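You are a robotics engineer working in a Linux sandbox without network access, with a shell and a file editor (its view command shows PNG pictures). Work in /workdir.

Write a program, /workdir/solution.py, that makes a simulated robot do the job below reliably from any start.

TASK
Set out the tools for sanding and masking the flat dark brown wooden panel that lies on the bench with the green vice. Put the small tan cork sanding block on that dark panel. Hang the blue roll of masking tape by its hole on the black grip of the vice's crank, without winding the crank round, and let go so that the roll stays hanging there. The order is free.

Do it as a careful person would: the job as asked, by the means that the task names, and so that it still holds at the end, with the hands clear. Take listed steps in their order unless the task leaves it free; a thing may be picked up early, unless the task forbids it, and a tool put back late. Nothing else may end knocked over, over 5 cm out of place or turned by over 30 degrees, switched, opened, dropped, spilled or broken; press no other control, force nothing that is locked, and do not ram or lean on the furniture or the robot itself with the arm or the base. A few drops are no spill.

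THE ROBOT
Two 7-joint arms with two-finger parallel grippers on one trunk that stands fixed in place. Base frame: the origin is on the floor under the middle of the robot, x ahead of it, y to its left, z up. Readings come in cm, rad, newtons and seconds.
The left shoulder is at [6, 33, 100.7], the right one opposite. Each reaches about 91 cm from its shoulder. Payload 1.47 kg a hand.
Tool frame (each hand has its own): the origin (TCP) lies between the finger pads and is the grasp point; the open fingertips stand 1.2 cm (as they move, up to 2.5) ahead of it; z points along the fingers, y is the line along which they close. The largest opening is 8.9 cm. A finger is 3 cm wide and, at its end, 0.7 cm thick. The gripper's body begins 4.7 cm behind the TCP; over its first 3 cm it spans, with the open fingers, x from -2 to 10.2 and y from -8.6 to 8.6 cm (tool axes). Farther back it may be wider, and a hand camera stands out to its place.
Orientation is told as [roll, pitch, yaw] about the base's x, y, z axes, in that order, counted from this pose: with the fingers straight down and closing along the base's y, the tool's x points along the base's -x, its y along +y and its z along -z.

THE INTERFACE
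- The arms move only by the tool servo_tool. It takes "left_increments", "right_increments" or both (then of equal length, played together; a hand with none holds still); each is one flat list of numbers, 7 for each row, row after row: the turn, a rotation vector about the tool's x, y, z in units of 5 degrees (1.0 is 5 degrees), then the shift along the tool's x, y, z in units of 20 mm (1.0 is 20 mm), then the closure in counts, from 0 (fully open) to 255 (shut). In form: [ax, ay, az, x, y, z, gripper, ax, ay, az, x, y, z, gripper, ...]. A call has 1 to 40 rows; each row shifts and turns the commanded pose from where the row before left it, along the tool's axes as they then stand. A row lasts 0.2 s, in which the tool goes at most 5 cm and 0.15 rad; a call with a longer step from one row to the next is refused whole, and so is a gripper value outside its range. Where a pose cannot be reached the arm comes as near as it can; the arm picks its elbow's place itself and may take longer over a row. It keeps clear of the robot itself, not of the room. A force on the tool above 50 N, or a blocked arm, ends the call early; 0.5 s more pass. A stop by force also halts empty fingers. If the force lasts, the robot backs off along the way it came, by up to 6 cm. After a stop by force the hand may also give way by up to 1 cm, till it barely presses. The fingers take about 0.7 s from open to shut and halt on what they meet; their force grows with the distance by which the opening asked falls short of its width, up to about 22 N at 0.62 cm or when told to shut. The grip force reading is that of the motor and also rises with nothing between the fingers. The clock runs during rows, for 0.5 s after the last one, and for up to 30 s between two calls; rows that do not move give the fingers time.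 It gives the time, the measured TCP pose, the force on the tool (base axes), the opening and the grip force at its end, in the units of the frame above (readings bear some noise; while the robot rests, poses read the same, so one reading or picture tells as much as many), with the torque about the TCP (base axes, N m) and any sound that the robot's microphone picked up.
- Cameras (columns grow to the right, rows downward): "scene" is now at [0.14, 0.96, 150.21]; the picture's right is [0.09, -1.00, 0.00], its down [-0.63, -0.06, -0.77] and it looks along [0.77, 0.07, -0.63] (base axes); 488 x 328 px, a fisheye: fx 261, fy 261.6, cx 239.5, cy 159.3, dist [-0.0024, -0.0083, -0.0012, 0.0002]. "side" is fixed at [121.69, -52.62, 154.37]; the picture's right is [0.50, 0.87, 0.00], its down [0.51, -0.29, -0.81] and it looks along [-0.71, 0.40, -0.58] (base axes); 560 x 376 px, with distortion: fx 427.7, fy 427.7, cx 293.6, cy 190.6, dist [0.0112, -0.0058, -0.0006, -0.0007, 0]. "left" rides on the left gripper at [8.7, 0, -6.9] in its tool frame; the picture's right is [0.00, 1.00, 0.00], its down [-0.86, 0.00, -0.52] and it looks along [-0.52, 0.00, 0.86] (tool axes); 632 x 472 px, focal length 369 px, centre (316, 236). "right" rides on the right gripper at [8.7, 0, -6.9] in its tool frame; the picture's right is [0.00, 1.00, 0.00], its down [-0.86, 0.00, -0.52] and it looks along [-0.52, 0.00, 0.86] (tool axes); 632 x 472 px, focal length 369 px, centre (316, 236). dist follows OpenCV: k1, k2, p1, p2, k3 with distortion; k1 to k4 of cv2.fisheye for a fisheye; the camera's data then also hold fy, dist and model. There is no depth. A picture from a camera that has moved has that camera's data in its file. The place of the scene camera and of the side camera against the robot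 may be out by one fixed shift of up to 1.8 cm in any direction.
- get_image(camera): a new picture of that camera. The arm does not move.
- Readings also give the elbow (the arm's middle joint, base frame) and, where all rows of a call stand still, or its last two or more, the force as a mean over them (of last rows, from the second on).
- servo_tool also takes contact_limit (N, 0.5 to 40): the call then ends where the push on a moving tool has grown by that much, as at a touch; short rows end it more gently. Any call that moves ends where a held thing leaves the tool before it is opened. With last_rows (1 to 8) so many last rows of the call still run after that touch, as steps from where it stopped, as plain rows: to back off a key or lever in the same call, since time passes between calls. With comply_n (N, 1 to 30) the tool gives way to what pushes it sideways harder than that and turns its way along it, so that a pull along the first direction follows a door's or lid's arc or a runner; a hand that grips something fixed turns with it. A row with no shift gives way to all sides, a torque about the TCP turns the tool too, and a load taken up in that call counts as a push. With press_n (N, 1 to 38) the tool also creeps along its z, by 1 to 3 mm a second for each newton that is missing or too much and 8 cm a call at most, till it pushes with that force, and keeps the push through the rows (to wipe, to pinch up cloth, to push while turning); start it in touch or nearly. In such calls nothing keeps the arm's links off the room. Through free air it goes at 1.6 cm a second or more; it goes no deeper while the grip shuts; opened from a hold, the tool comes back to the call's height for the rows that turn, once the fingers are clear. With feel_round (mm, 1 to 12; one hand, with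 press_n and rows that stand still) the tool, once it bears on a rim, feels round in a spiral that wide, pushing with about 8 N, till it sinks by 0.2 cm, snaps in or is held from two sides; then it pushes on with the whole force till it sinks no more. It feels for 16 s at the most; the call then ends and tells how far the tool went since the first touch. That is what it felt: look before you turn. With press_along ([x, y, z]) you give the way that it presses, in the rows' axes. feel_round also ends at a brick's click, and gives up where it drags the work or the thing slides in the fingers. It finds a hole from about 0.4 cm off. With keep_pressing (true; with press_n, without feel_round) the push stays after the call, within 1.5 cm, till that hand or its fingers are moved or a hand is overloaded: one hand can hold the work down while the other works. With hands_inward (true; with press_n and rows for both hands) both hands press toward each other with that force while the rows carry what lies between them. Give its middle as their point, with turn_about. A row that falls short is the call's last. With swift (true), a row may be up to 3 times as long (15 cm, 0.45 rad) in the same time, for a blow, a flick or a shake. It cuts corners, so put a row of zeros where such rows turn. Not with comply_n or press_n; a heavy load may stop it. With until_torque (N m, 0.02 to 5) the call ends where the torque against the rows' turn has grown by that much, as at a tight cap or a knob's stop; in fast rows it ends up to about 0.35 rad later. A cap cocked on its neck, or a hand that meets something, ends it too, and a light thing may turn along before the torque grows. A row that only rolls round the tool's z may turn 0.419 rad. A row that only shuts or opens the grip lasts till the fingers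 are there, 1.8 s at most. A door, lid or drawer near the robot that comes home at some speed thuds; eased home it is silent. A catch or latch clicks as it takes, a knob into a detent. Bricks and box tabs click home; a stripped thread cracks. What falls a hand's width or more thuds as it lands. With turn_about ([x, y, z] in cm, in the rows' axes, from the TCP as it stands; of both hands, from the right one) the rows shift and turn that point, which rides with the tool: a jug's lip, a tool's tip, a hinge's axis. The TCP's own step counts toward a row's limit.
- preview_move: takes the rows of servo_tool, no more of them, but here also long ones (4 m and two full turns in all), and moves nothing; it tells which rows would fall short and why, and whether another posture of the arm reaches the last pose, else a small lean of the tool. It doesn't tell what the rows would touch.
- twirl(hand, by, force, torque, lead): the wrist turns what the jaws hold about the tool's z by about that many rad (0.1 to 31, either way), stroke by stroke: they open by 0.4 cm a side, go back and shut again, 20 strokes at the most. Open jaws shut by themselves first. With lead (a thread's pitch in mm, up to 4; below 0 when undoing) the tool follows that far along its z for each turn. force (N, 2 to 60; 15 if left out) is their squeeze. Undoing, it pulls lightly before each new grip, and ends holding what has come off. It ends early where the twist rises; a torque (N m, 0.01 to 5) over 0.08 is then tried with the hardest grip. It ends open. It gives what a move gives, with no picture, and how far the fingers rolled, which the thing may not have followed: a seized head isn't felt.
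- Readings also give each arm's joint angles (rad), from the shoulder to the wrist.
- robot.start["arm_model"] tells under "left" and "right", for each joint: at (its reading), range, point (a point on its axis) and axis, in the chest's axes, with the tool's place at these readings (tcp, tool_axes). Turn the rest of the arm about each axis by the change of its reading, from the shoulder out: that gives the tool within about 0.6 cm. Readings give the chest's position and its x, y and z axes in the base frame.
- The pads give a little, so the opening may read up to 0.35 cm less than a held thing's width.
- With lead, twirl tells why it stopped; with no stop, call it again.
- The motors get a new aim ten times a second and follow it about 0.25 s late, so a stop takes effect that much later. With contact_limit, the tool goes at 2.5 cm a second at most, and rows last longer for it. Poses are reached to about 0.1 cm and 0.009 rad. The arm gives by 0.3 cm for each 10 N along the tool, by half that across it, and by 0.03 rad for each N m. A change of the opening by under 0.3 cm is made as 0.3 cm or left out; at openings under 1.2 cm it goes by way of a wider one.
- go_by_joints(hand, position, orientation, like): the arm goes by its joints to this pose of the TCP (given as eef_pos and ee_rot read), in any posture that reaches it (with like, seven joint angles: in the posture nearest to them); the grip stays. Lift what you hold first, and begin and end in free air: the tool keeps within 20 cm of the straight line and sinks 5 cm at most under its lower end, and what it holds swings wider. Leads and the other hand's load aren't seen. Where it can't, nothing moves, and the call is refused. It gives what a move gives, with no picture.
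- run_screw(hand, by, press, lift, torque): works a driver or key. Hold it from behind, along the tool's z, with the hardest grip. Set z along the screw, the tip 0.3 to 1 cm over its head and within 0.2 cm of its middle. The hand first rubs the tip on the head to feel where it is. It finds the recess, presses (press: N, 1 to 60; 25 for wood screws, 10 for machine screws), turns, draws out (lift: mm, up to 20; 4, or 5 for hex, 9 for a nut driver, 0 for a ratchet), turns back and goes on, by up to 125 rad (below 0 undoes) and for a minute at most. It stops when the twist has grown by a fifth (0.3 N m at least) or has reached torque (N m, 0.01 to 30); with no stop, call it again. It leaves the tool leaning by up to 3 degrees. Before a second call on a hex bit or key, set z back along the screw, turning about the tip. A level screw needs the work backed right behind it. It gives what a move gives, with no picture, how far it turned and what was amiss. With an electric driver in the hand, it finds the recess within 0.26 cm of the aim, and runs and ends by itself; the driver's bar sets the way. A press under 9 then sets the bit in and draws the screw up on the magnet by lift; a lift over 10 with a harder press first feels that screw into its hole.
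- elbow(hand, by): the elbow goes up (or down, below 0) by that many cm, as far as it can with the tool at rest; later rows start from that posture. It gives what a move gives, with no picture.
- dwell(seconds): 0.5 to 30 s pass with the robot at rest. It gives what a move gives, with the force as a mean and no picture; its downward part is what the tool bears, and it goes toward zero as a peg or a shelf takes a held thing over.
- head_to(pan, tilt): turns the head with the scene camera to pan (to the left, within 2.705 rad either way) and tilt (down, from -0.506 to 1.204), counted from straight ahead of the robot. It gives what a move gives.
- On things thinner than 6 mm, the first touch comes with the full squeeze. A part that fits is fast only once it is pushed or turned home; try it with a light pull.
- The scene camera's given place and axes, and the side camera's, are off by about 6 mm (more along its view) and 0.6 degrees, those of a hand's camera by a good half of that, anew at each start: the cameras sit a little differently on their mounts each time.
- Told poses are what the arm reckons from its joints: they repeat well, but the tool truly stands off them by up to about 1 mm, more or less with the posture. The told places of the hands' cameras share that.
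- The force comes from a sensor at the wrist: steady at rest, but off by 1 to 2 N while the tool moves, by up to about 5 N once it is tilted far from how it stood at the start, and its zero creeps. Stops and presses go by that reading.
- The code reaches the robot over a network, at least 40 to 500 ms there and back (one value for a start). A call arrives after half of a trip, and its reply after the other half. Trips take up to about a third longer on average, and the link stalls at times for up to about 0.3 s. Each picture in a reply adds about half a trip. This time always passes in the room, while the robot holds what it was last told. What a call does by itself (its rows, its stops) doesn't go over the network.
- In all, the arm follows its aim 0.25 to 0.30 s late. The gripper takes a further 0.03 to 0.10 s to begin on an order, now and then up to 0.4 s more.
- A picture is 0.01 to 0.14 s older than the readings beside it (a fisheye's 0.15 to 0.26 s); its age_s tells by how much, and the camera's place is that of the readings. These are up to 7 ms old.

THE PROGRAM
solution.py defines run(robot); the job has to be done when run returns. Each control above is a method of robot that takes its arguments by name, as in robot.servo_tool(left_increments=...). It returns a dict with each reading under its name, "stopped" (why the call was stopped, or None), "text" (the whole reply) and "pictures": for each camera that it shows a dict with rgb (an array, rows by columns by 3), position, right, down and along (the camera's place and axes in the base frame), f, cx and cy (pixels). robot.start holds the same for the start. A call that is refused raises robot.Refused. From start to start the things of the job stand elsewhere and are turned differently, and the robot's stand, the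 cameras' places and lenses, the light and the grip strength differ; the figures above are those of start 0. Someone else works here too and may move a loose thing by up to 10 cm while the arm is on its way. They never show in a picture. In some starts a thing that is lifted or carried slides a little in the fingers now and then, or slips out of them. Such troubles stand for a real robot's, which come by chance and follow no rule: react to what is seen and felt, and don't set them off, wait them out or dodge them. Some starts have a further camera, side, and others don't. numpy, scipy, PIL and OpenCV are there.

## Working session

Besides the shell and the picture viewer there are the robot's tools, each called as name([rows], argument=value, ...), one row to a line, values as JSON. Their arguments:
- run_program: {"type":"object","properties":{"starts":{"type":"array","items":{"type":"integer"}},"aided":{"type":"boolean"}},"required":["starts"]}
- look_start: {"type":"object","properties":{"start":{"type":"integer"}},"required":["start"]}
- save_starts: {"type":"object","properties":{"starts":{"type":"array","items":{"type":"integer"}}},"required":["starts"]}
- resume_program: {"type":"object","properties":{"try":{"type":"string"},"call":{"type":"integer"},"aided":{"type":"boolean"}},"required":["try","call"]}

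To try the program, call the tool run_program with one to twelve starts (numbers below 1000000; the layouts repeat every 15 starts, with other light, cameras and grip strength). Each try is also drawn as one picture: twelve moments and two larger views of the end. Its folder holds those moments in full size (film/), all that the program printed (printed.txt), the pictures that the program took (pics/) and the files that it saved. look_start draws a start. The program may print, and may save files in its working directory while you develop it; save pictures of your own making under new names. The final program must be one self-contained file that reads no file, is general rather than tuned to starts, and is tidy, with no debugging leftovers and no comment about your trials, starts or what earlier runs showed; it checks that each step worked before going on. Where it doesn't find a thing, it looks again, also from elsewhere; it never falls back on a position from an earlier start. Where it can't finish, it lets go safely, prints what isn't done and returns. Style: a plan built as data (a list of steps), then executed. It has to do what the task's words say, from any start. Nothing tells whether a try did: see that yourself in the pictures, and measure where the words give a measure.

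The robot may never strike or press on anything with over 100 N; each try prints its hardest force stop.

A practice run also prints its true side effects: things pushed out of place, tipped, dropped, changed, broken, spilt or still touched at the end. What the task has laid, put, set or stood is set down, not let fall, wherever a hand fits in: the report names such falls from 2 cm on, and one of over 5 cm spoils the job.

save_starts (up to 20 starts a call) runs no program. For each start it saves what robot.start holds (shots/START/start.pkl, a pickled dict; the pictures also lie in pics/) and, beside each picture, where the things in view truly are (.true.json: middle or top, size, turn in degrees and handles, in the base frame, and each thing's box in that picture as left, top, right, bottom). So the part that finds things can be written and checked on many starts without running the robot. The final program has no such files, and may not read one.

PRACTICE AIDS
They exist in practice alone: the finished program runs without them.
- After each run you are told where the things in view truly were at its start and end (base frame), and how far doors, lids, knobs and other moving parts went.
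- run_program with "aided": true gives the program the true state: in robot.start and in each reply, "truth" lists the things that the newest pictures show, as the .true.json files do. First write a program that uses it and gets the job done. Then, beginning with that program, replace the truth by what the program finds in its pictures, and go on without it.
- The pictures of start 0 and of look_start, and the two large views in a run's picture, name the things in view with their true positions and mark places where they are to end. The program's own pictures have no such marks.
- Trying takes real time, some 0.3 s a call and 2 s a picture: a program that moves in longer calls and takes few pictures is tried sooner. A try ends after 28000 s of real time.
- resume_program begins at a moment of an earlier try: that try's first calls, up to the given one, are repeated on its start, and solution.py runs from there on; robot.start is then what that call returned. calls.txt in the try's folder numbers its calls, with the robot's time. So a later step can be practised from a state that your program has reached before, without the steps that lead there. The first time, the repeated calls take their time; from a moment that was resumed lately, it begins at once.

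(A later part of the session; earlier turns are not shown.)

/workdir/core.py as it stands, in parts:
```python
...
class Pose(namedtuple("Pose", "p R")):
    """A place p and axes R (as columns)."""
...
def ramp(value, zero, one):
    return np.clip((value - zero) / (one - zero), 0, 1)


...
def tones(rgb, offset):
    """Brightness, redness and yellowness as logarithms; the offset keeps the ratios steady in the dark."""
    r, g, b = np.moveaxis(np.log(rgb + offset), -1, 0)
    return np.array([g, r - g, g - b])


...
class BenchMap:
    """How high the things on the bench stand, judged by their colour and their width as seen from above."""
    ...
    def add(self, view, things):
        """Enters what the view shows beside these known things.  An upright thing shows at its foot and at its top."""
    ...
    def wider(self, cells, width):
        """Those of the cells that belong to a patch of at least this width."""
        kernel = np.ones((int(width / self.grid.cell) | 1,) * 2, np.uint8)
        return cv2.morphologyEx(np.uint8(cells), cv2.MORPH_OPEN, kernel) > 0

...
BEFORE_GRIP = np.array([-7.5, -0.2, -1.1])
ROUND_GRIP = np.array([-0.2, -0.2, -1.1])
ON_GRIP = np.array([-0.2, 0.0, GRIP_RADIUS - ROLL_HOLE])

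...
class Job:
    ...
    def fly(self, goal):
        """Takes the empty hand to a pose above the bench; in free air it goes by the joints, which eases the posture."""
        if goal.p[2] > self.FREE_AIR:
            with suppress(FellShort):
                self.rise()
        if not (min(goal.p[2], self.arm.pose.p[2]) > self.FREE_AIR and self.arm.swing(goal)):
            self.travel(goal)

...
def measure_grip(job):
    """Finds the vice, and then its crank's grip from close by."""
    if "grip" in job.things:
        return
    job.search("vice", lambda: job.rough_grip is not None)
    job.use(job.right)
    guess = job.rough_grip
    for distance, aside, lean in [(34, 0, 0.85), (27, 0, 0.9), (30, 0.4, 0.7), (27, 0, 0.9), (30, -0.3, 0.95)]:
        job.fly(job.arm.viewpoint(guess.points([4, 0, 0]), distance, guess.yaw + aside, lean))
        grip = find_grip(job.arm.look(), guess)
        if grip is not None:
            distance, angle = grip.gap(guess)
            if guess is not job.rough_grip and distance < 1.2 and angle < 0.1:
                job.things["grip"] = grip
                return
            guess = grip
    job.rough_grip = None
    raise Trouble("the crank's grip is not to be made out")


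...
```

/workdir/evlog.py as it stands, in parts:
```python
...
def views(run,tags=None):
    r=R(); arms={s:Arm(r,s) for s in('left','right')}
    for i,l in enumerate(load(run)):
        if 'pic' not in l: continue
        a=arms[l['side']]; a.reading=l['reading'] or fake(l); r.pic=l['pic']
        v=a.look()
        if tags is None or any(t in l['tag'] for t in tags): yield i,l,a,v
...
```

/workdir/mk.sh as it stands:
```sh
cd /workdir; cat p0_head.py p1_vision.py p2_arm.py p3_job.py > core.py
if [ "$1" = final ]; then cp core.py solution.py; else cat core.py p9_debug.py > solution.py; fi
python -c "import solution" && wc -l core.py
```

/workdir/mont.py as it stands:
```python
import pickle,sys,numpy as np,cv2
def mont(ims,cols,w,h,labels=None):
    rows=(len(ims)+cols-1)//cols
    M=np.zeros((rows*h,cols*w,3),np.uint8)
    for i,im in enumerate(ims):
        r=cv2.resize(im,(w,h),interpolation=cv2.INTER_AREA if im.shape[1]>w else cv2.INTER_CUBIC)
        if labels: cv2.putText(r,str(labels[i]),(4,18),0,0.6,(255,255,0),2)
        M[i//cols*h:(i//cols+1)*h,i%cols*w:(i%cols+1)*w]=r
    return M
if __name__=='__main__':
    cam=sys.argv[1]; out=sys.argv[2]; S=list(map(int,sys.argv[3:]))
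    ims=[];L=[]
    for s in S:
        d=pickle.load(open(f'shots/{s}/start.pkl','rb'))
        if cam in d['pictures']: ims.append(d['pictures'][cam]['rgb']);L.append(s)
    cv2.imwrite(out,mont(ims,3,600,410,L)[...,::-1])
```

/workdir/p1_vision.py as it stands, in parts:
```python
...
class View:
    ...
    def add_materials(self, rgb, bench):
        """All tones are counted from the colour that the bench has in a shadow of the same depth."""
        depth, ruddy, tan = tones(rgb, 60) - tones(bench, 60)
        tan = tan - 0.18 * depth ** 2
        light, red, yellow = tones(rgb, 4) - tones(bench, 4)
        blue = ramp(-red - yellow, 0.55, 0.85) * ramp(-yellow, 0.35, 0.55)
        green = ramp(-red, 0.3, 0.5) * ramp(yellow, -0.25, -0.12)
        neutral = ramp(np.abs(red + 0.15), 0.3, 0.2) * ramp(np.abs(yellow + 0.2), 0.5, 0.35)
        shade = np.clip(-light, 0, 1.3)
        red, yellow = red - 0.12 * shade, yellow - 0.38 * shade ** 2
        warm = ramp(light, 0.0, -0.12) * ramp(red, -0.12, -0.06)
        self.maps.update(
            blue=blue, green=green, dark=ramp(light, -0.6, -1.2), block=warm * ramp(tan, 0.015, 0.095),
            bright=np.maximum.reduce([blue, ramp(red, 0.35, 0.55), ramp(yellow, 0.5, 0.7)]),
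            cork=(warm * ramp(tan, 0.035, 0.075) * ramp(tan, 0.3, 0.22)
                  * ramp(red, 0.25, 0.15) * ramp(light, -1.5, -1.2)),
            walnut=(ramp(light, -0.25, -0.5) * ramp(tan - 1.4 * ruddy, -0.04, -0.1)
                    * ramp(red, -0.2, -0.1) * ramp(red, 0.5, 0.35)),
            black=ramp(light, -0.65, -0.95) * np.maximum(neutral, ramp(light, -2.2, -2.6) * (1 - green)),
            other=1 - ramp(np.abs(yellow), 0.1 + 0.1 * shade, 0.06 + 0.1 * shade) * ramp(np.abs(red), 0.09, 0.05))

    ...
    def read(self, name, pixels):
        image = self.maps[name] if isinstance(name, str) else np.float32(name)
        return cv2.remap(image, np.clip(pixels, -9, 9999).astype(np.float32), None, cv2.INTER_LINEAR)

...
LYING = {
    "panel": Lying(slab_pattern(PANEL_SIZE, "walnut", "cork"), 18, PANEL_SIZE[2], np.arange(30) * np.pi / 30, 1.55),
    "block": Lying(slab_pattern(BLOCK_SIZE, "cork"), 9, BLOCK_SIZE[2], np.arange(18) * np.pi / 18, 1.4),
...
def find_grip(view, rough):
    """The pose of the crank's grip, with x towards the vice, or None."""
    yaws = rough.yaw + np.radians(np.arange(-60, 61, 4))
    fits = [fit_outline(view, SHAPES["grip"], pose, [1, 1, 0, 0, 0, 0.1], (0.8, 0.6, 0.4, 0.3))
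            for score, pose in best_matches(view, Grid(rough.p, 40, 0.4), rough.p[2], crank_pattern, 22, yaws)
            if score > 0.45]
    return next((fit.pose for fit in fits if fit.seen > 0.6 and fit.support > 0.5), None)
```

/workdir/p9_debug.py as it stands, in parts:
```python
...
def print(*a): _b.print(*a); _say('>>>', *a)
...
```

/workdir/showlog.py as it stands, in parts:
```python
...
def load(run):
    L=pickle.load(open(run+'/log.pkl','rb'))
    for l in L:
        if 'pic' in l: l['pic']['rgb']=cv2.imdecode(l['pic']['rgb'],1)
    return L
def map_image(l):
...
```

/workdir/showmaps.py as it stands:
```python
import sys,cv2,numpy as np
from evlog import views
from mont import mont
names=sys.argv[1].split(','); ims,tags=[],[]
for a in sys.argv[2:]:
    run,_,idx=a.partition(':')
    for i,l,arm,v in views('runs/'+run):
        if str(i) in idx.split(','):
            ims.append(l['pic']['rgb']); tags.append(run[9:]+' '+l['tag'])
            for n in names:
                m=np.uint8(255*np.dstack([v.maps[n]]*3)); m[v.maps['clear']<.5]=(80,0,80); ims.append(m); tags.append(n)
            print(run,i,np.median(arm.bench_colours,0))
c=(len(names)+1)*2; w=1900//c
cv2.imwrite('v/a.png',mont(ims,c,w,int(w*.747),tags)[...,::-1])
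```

```bash
cd /workdir && python showmaps.py black,green 017_start152:1,2 017_start151:1,2 016_start139:1,2
```

```text
017_start152 1 [231. 182. 135.]
017_start152 2 [230. 179. 133.]
017_start151 1 [227. 190. 146.]
017_start151 2 [230. 192. 147.]
016_start139 1 [199. 164. 126.]
016_start139 2 [205. 169. 130.]
```

View /workdir/v/a.png

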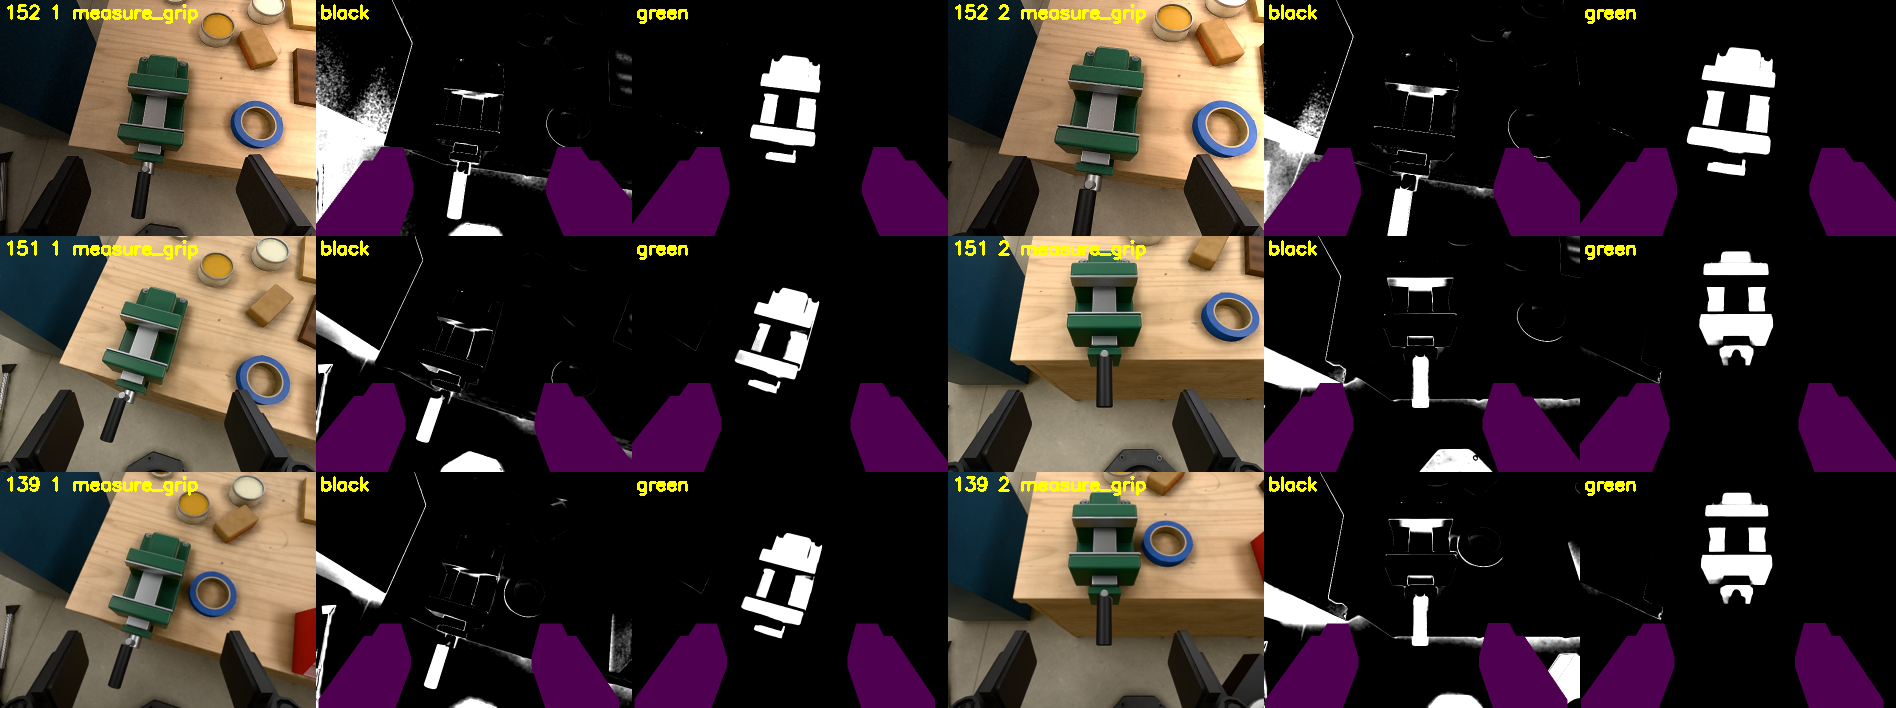

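```bash
cd /workdir && python - <<'E'
s=open('p1_vision.py').read()
s=s.replace("dark=ramp(light, -0.6, -1.2)","dark=ramp(light, -0.45, -1.05)")
s=s.replace("black=ramp(light, -0.65, -0.95)","black=ramp(light, -0.7, -1.0)")
s=s.replace("np.arange(30) * np.pi / 30, 1.55)","np.arange(30) * np.pi / 30, 1.5)")
s=s.replace("if fit.seen > 0.6 and fit.support > 0.5), None)","if fit.seen > 0.95 and fit.support > 0.6), None)")
open('p1_vision.py','w').write(s)
s=open('p3_job.py').read()
s=s.replace('''    for distance, aside, lean in [(34, 0, 0.85), (27, 0, 0.9), (30, 0.4, 0.7), (27, 0, 0.9), (30, -0.3, 0.95)]:
        job.fly(''','''    for aside, lean in [(0, 0.85), (0, 0.9), (0.4, 0.7), (0, 0.9), (-0.3, 0.95), (0, 1.05)]:
        distance = 35 if guess is job.rough_grip else 27
        job.fly(''')
s=s.replace("ROUND_GRIP = np.array([-0.2, -0.2, -1.1])","ROUND_GRIP = np.array([-0.3, -0.2, -1.1])")
s=s.replace("ON_GRIP = np.array([-0.2, 0.0,","ON_GRIP = np.array([-0.7, 0.0,")
open('p3_job.py','w').write(s)
E
sh mk.sh; cat > evmap2.py <<'E'
import sys,numpy as np,cv2,core
from core import *
from evlog import views,R
from showlog import load,map_image
from mont import mont
ims=[];tags=[]
for run in sys.argv[1:]:
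    run='runs/'+run
    L=load(run); m=BenchMap(); k=next(i for i,l in enumerate(L) if l['tag']=='map'); 
    T={n:Pose(*v) for n,v in L[k]['things'].items()}
    for i,l,a,v in views(run):
        if i>k: break
        if i==0 or 'locate' in l['tag']: m.add(v,T if 'locate' in l['tag'] else {n:p for n,p in T.items() if n!='grip'})
    for H,t in((np.float64(L[k]['heights']),'old'),(m.heights,'new')):
        e=dict(L[k]); H=np.where(np.abs(H-7.6)<.03,7.6,H); e['heights']=np.where(m.wider(H>7.6,4.0),H,np.minimum(H,7.6)); ims.append(map_image(e)); tags.append(run[9:]+t)
cv2.imwrite('v/a.png',mont(ims,4,475,355,tags)[...,::-1])
E
python evmap2.py 017_start151 017_start153 017_start159 017_start163 016_start139 011_start15
```

```text
1197 core.py
```

View /workdir/v/a.png

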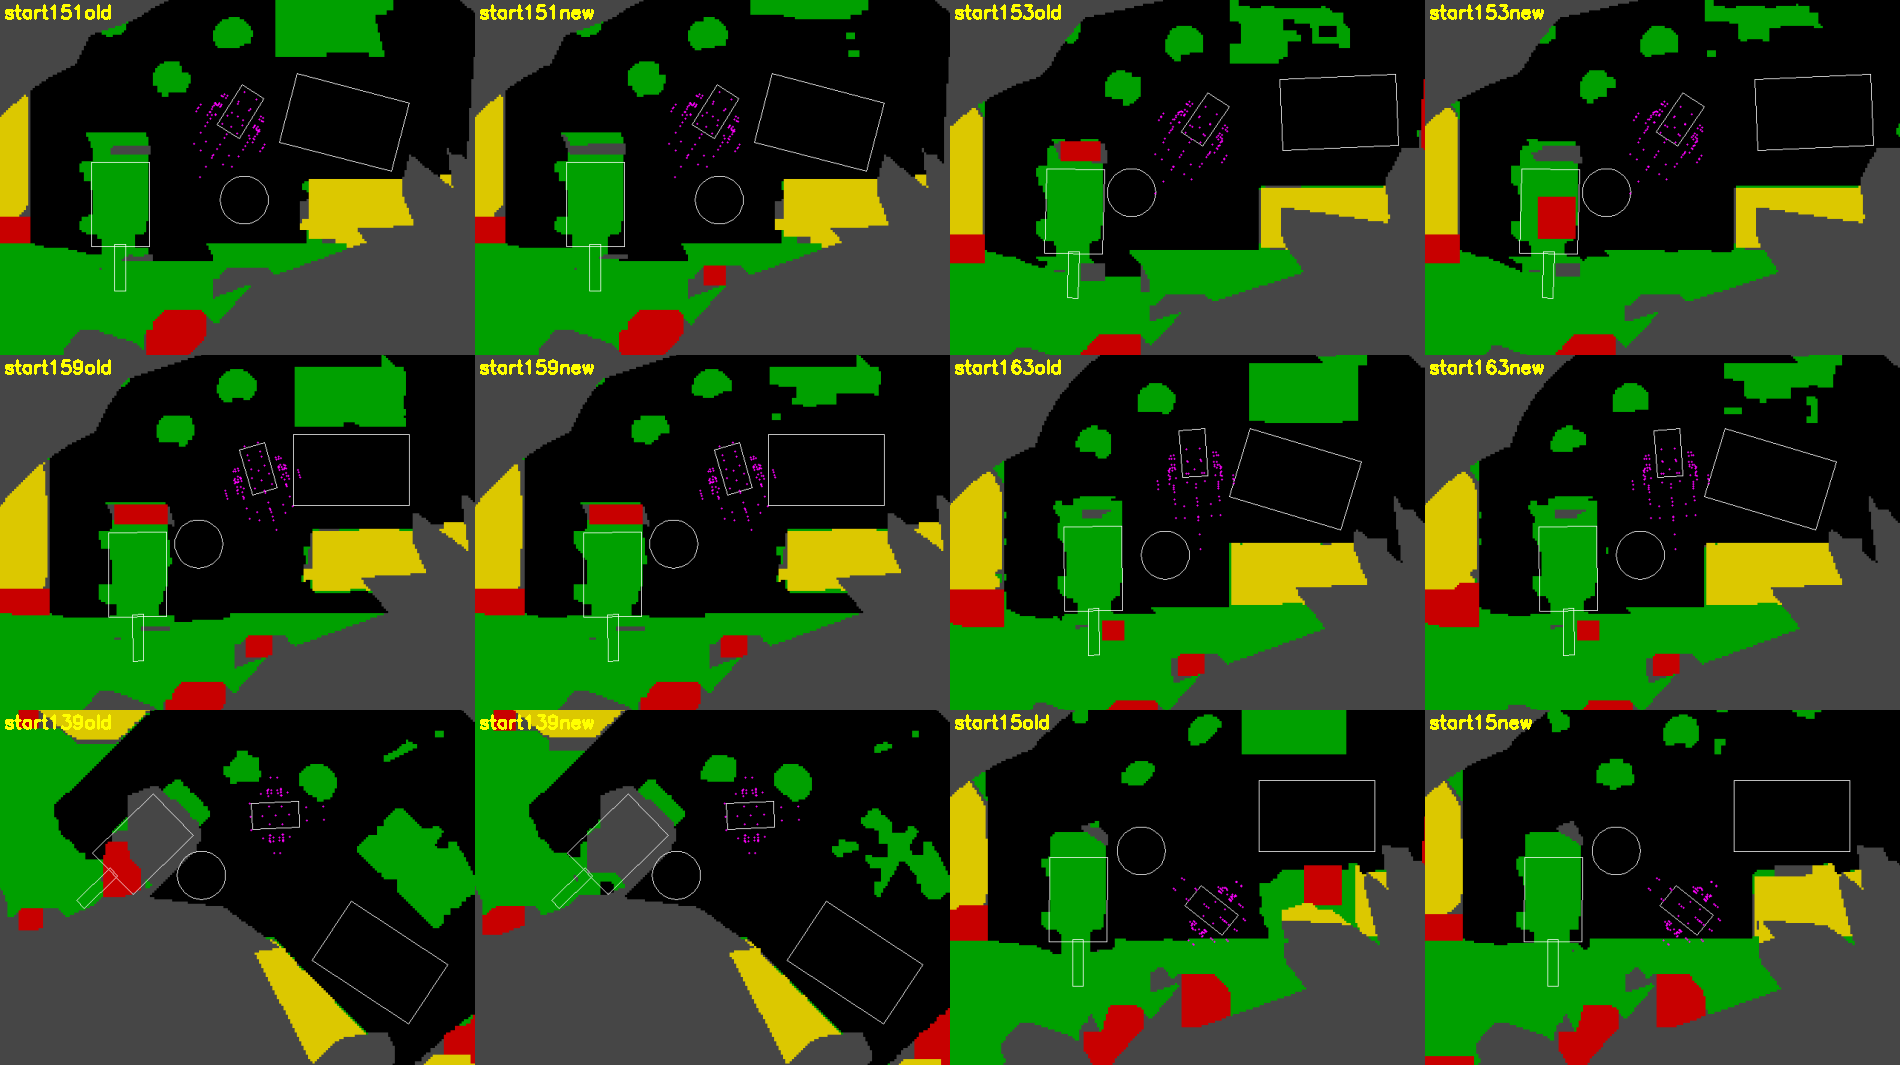

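```bash
cd /workdir && python - <<'E'
s=open('p1_vision.py').read()
s=s.replace("other=1 - ramp(np.abs(yellow), 0.1 + 0.1 * shade, 0.06 + 0.1 * shade) * ramp(np.abs(red), 0.09, 0.05))",
"other=np.maximum(ramp(np.abs(yellow + 0.015) - 0.15 * shade, 0.05, 0.09), ramp(np.abs(red), 0.05, 0.09)))")
open('p1_vision.py','w').write(s)
E
sh mk.sh; sed -i "s/for H,t in((np.float64(L\[k\]\['heights'\]),'old'),(m.heights,'new')):/for H,t in((m.heights,'new'),):/" evmap2.py; python evmap2.py 017_start151 017_start153 017_start159 017_start163 016_start139 011_start15 017_start160 017_start161 017_start162 017_start155 014_start134 014_start112
```

```text
1197 core.py
```

View /workdir/v/a.png

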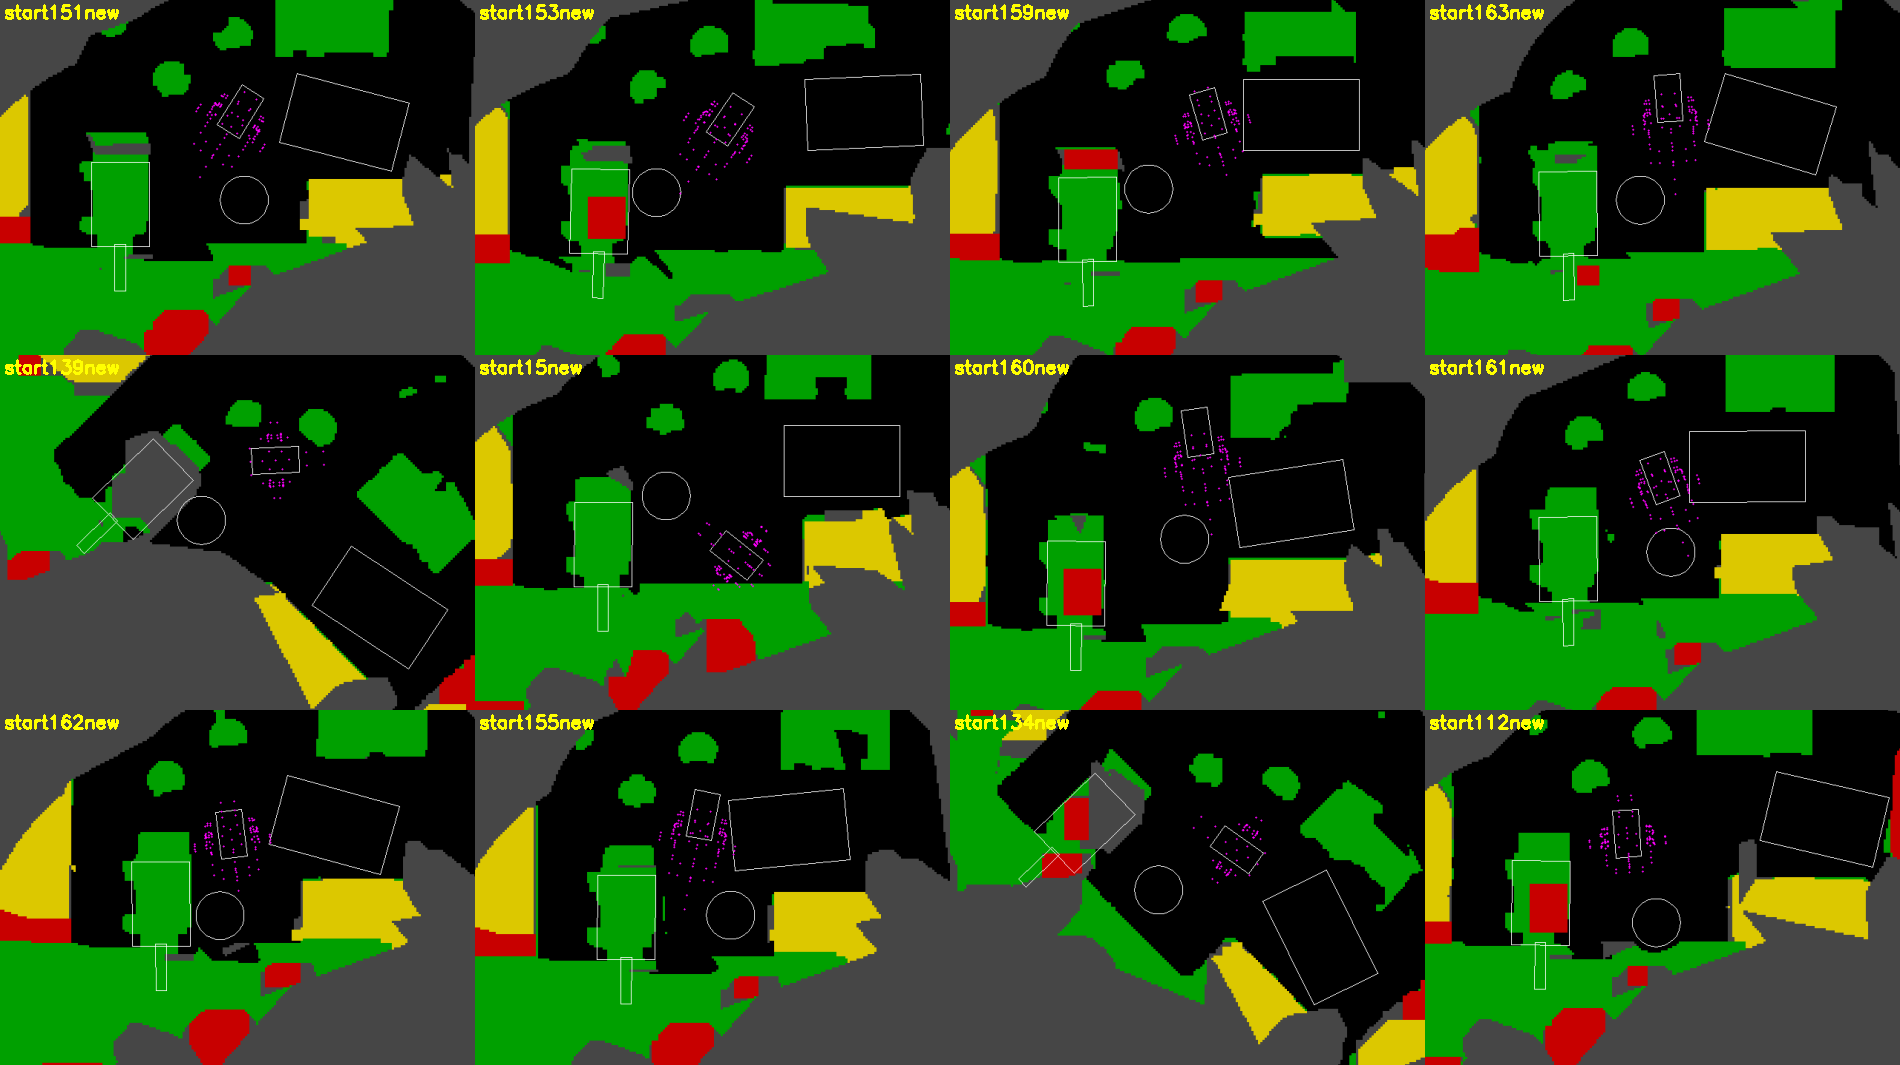

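```bash
cd /workdir && python evall.py core 0 | grep -v roll; ls shots | sort -n | tr '\n' ' '; df -h /workdir | tail -1
```

```text
===== ['core', '0']
close block 105  p2/10/50 [0.96 0.99 1.  ] err50/98 [0.08 0.3 ] 014_start130:8=0.94 011_start15:13=0.96 011_start15:14=0.96 014_start120:9=0.98
false block 1 pass 0 017_start163:3=1.37
false panel 30 pass 0 011_start29:13=1.37 013_start119:19=1.36 013_start112:33=1.33 013_start112:51=1.33
find block 317 fail 0 p2/10/50 [1.71 1.82 1.95] err50/98 [0.19 0.52] 013_start109:10=1.57 014_start109:10=1.57 017_start152:49=1.61 014_start130:4=1.63
find panel 236 fail 1 p2/10/50 [1.68 1.82 1.96] err50/98 [0.18 0.51] 016_start139:5=1.37 011_start15:4=1.53 017_start163:4=1.59 011_start15:11=1.66
grip 80 missed ['017_start152:2'] err 0.59 max 0.85
hold block 82  p2/10/50 [0.87 0.91 0.99] err50/98 [0.18 0.33] 017_start153:11=0.67 011_start29:11=0.86 013_start109:56=0.88 016_start143:10=0.88
vice 40 missed [] err 0.94 max 1.18
0 1 2 3 4 5 6 7 8 9 10 11 12 13 14 15 19 29 30 32 34 37 42 44 47 49 52 57 59 62 64 67 74 79 89 /dev/vda        252G  3.2G   78G   4% /
```

save_starts(starts=[170,171,172,173,174,175,176,177,178,179,180,181,182,183,184,185,186,187,188,189])

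```text
shots/170: start.pkl, pics/000_scene.true.json, pics/000_right.true.json, pics/000_left.true.json, pics/000_side.true.json
shots/171: start.pkl, pics/000_scene.true.json, pics/000_right.true.json, pics/000_left.true.json, pics/000_side.true.json
shots/172: start.pkl, pics/000_scene.true.json, pics/000_right.true.json, pics/000_left.true.json, pics/000_side.true.json
shots/173: start.pkl, pics/000_scene.true.json, pics/000_right.true.json, pics/000_left.true.json, pics/000_side.true.json
shots/174: start.pkl, pics/000_scene.true.json, pics/000_right.true.json, pics/000_left.true.json, pics/000_side.true.json
shots/175: start.pkl, pics/000_scene.true.json, pics/000_right.true.json, pics/000_left.true.json, pics/000_side.true.json
shots/176: start.pkl, pics/000_scene.true.json, pics/000_right.true.json, pics/000_left.true.json, pics/000_side.true.json
shots/177: start.pkl, pics/000_scene.true.json, pics/000_right.true.json, pics/000_left.true.json, pics/000_side.true.json
shots/178: start.pkl, pics/000_scene.true.json, pics/000_right.true.json, pics/000_left.true.json, pics/000_side.true.json
shots/179: start.pkl, pics/000_scene.true.json, pics/000_right.true.json, pics/000_left.true.json, pics/000_side.true.json
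shots/180: start.pkl, pics/000_scene.true.json, pics/000_right.true.json, pics/000_left.true.json, pics/000_side.true.json
shots/181: start.pkl, pics/000_scene.true.json, pics/000_right.true.json, pics/000_left.true.json, pics/000_side.true.json
shots/182: start.pkl, pics/000_scene.true.json, pics/000_right.true.json, pics/000_left.true.json, pics/000_side.true.json
shots/183: start.pkl, pics/000_scene.true.json, pics/000_right.true.json, pics/000_left.true.json, pics/000_side.true.json
shots/184: start.pkl, pics/000_scene.true.json, pics/000_right.true.json, pics/000_left.true.json, pics/000_side.true.json
shots/185: start.pkl, pics/000_scene.true.json, pics/000_right.true.json, pics/000_left.true.json, pics/000_side.true.json
shots/186: start.pkl, pics/000_scene.true.json, pics/000_right.true.json, pics/000_left.true.json, pics/000_side.true.json
shots/187: start.pkl, pics/000_scene.true.json, pics/000_right.true.json, pics/000_left.true.json, pics/000_side.true.json
shots/188: start.pkl, pics/000_scene.true.json, pics/000_right.true.json, pics/000_left.true.json, pics/000_side.true.json
shots/189: start.pkl, pics/000_scene.true.json, pics/000_right.true.json, pics/000_left.true.json, pics/000_side.true.json
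```

save_starts(starts=[190,191,192,193,194,195,196,197,198,199,200,201,202,203,204,205,206,207,208,209])

```text
shots/190: start.pkl, pics/000_scene.true.json, pics/000_right.true.json, pics/000_left.true.json, pics/000_side.true.json
shots/191: start.pkl, pics/000_scene.true.json, pics/000_right.true.json, pics/000_left.true.json, pics/000_side.true.json
shots/192: start.pkl, pics/000_scene.true.json, pics/000_right.true.json, pics/000_left.true.json, pics/000_side.true.json
shots/193: start.pkl, pics/000_scene.true.json, pics/000_right.true.json, pics/000_left.true.json, pics/000_side.true.json
shots/194: start.pkl, pics/000_scene.true.json, pics/000_right.true.json, pics/000_left.true.json, pics/000_side.true.json
shots/195: start.pkl, pics/000_scene.true.json, pics/000_right.true.json, pics/000_left.true.json, pics/000_side.true.json
shots/196: start.pkl, pics/000_scene.true.json, pics/000_right.true.json, pics/000_left.true.json, pics/000_side.true.json
shots/197: start.pkl, pics/000_scene.true.json, pics/000_right.true.json, pics/000_left.true.json, pics/000_side.true.json
shots/198: start.pkl, pics/000_scene.true.json, pics/000_right.true.json, pics/000_left.true.json, pics/000_side.true.json
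shots/199: start.pkl, pics/000_scene.true.json, pics/000_right.true.json, pics/000_left.true.json, pics/000_side.true.json
shots/200: start.pkl, pics/000_scene.true.json, pics/000_right.true.json, pics/000_left.true.json, pics/000_side.true.json
shots/201: start.pkl, pics/000_scene.true.json, pics/000_right.true.json, pics/000_left.true.json, pics/000_side.true.json
shots/202: start.pkl, pics/000_scene.true.json, pics/000_right.true.json, pics/000_left.true.json, pics/000_side.true.json
shots/203: start.pkl, pics/000_scene.true.json, pics/000_right.true.json, pics/000_left.true.json, pics/000_side.true.json
shots/204: start.pkl, pics/000_scene.true.json, pics/000_right.true.json, pics/000_left.true.json, pics/000_side.true.json
shots/205: start.pkl, pics/000_scene.true.json, pics/000_right.true.json, pics/000_left.true.json, pics/000_side.true.json
shots/206: start.pkl, pics/000_scene.true.json, pics/000_right.true.json, pics/000_left.true.json, pics/000_side.true.json
shots/207: start.pkl, pics/000_scene.true.json, pics/000_right.true.json, pics/000_left.true.json, pics/000_side.true.json
shots/208: start.pkl, pics/000_scene.true.json, pics/000_right.true.json, pics/000_left.true.json, pics/000_side.true.json
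shots/209: start.pkl, pics/000_scene.true.json, pics/000_right.true.json, pics/000_left.true.json, pics/000_side.true.json
```

save_starts(starts=[210,211,212,213,214,215,216,217,218,219,220,221,222,223,224,225,226,227,228,229])

```text
shots/210: start.pkl, pics/000_scene.true.json, pics/000_right.true.json, pics/000_left.true.json, pics/000_side.true.json
shots/211: start.pkl, pics/000_scene.true.json, pics/000_right.true.json, pics/000_left.true.json, pics/000_side.true.json
shots/212: start.pkl, pics/000_scene.true.json, pics/000_right.true.json, pics/000_left.true.json, pics/000_side.true.json
shots/213: start.pkl, pics/000_scene.true.json, pics/000_right.true.json, pics/000_left.true.json, pics/000_side.true.json
shots/214: start.pkl, pics/000_scene.true.json, pics/000_right.true.json, pics/000_left.true.json, pics/000_side.true.json
shots/215: start.pkl, pics/000_scene.true.json, pics/000_right.true.json, pics/000_left.true.json, pics/000_side.true.json
shots/216: start.pkl, pics/000_scene.true.json, pics/000_right.true.json, pics/000_left.true.json, pics/000_side.true.json
shots/217: start.pkl, pics/000_scene.true.json, pics/000_right.true.json, pics/000_left.true.json, pics/000_side.true.json
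shots/218: start.pkl, pics/000_scene.true.json, pics/000_right.true.json, pics/000_left.true.json, pics/000_side.true.json
shots/219: start.pkl, pics/000_scene.true.json, pics/000_right.true.json, pics/000_left.true.json, pics/000_side.true.json
shots/220: start.pkl, pics/000_scene.true.json, pics/000_right.true.json, pics/000_left.true.json, pics/000_side.true.json
shots/221: start.pkl, pics/000_scene.true.json, pics/000_right.true.json, pics/000_left.true.json, pics/000_side.true.json
shots/222: start.pkl, pics/000_scene.true.json, pics/000_right.true.json, pics/000_left.true.json, pics/000_side.true.json
shots/223: start.pkl, pics/000_scene.true.json, pics/000_right.true.json, pics/000_left.true.json, pics/000_side.true.json
shots/224: start.pkl, pics/000_scene.true.json, pics/000_right.true.json, pics/000_left.true.json, pics/000_side.true.json
shots/225: start.pkl, pics/000_scene.true.json, pics/000_right.true.json, pics/000_left.true.json, pics/000_side.true.json
shots/226: start.pkl, pics/000_scene.true.json, pics/000_right.true.json, pics/000_left.true.json, pics/000_side.true.json
shots/227: start.pkl, pics/000_scene.true.json, pics/000_right.true.json, pics/000_left.true.json, pics/000_side.true.json
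shots/228: start.pkl, pics/000_scene.true.json, pics/000_right.true.json, pics/000_left.true.json, pics/000_side.true.json
shots/229: start.pkl, pics/000_scene.true.json, pics/000_right.true.json, pics/000_left.true.json, pics/000_side.true.json
```

```bash
cd /workdir && cat > lights.py <<'E'
import sys,pickle,numpy as np,cv2
from mont import mont
a,b=int(sys.argv[1]),int(sys.argv[2])
ims=[];tags=[]
for s in range(a,b):
    P=pickle.load(open(f'shots/{s}/start.pkl','rb'))['pictures']
    ims.append(P['scene']['rgb'][20:230,90:420]); tags.append(str(s))
cv2.imwrite('v/a.png',mont(ims,10,190,125,tags)[...,::-1])
E
python lights.py 170 230
```

```text
(no output)
```

View /workdir/v/a.png

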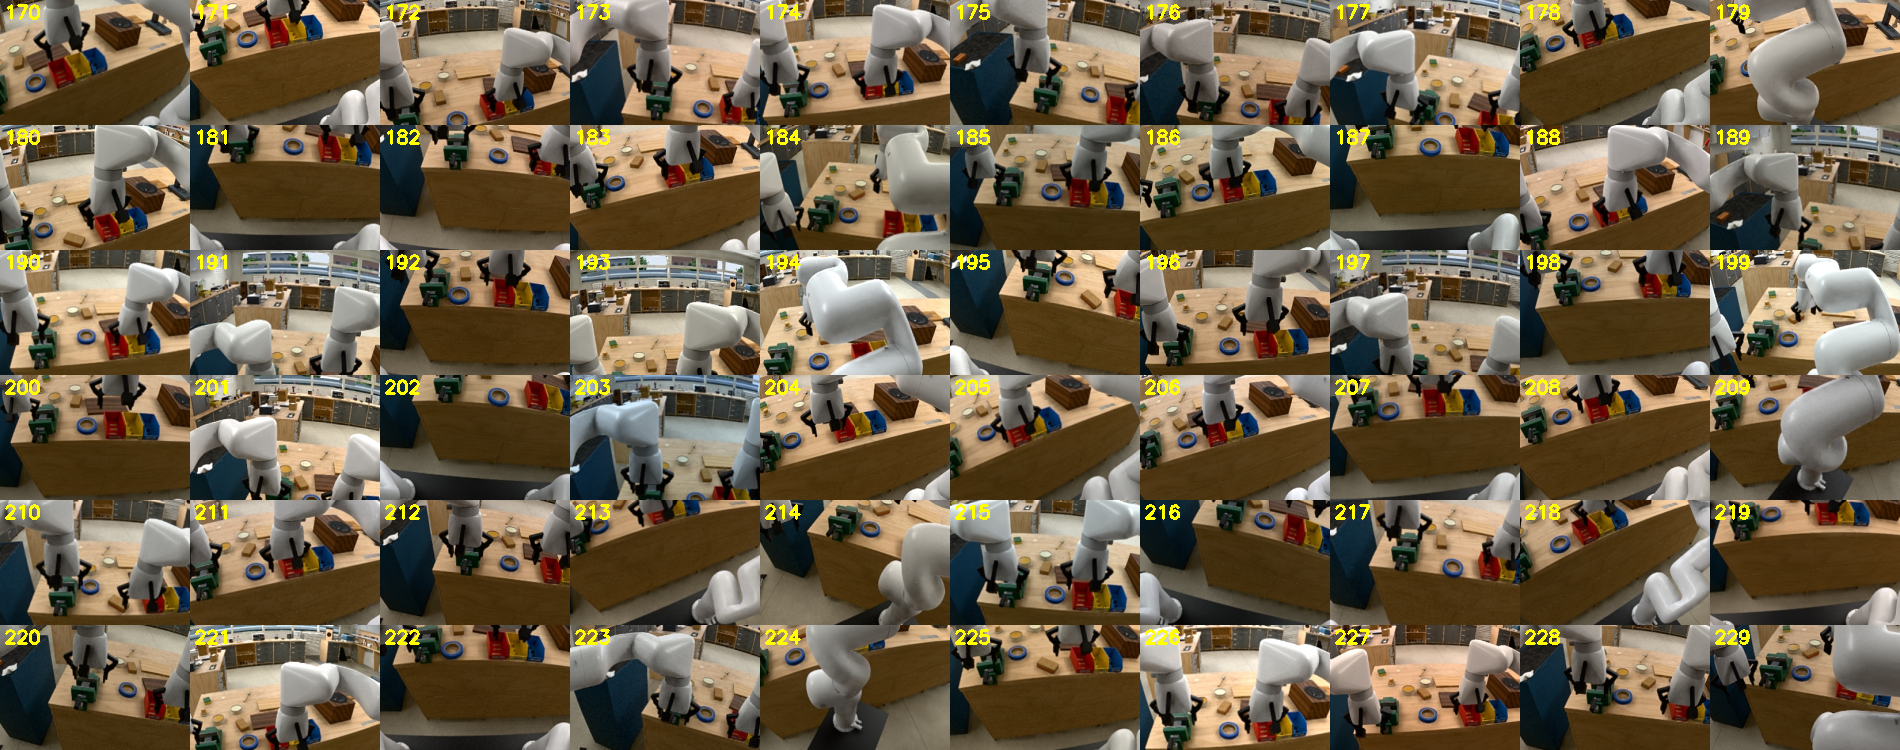

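```bash
cd /workdir && cat > casts.py <<'E'
import sys,glob,pickle,numpy as np,cv2
from core import tones
from mont import mont
rows=[]
for f in glob.glob('shots/*/start.pkl'):
    s=int(f.split('/')[1]); P=pickle.load(open(f,'rb'))['pictures']
    for cam in('left','right'):
        rgb=cv2.blur(P[cam]['rgb'],(5,5)).astype(float)
        c=rgb[:300:4,::4].reshape(-1,3); l,r,y=tones(c,4)
        ok=(l>np.log(60))&(np.abs(r)<.5)&(np.abs(y)<.7)
        sc=l+2*r; m=ok&(sc>np.percentile(sc[ok],97)-.2)
        ref=np.median(c[m],0); t=tones(ref,4)
        g=P[cam]['rgb'][...,1].astype(np.float32); noise=np.median(np.abs(g-cv2.blur(g,(3,3))))
        rows.append((s,cam,t[1],t[2],ref[1],m.mean(),noise,P[cam]['rgb']))
R=[r for r in rows if r[5]>.05]
print(len(R),np.percentile([r[2] for r in R],[0,2,50,98,100]).round(2),np.percentile([r[3] for r in R],[0,2,50,98,100]).round(2))
sel=[]
for k,sg in((2,1),(2,-1),(3,1),(3,-1),(4,1),(4,-1),(6,-1)):
    S=sorted([r for r in R if r[1]=='right' and r[0]>=170],key=lambda r:sg*r[k])[:4]; sel+=S
    print(k,sg,[(r[0],round(r[k],2)) for r in S])
cv2.imwrite('v/a.png',mont([r[-1] for r in sel],8,237,177,['%d %.2f %.2f'%(r[0],r[2],r[3]) for r in sel])[...,::-1])
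E
python casts.py
```

```text
139 [-0.03  0.03  0.18  0.25  0.28] [0.09 0.12 0.26 0.32 0.34]
2 1 [(197, np.float64(-0.03)), (183, np.float64(0.03)), (188, np.float64(0.05)), (178, np.float64(0.06))]
2 -1 [(218, np.float64(0.28)), (184, np.float64(0.26)), (180, np.float64(0.24)), (200, np.float64(0.23))]
3 1 [(197, np.float64(0.09)), (183, np.float64(0.13)), (208, np.float64(0.14)), (198, np.float64(0.14))]
3 -1 [(218, np.float64(0.34)), (179, np.float64(0.33)), (180, np.float64(0.32)), (200, np.float64(0.32))]
4 1 [(221, np.float64(109.0)), (176, np.float64(133.0)), (178, np.float64(134.0)), (223, np.float64(135.0))]
4 -1 [(174, np.float64(204.0)), (211, np.float64(198.0)), (209, np.float64(196.0)), (226, np.float64(195.0))]
6 -1 [(173, np.float32(1.56)), (170, np.float32(1.44)), (219, np.float32(1.44)), (184, np.float32(1.44))]
```

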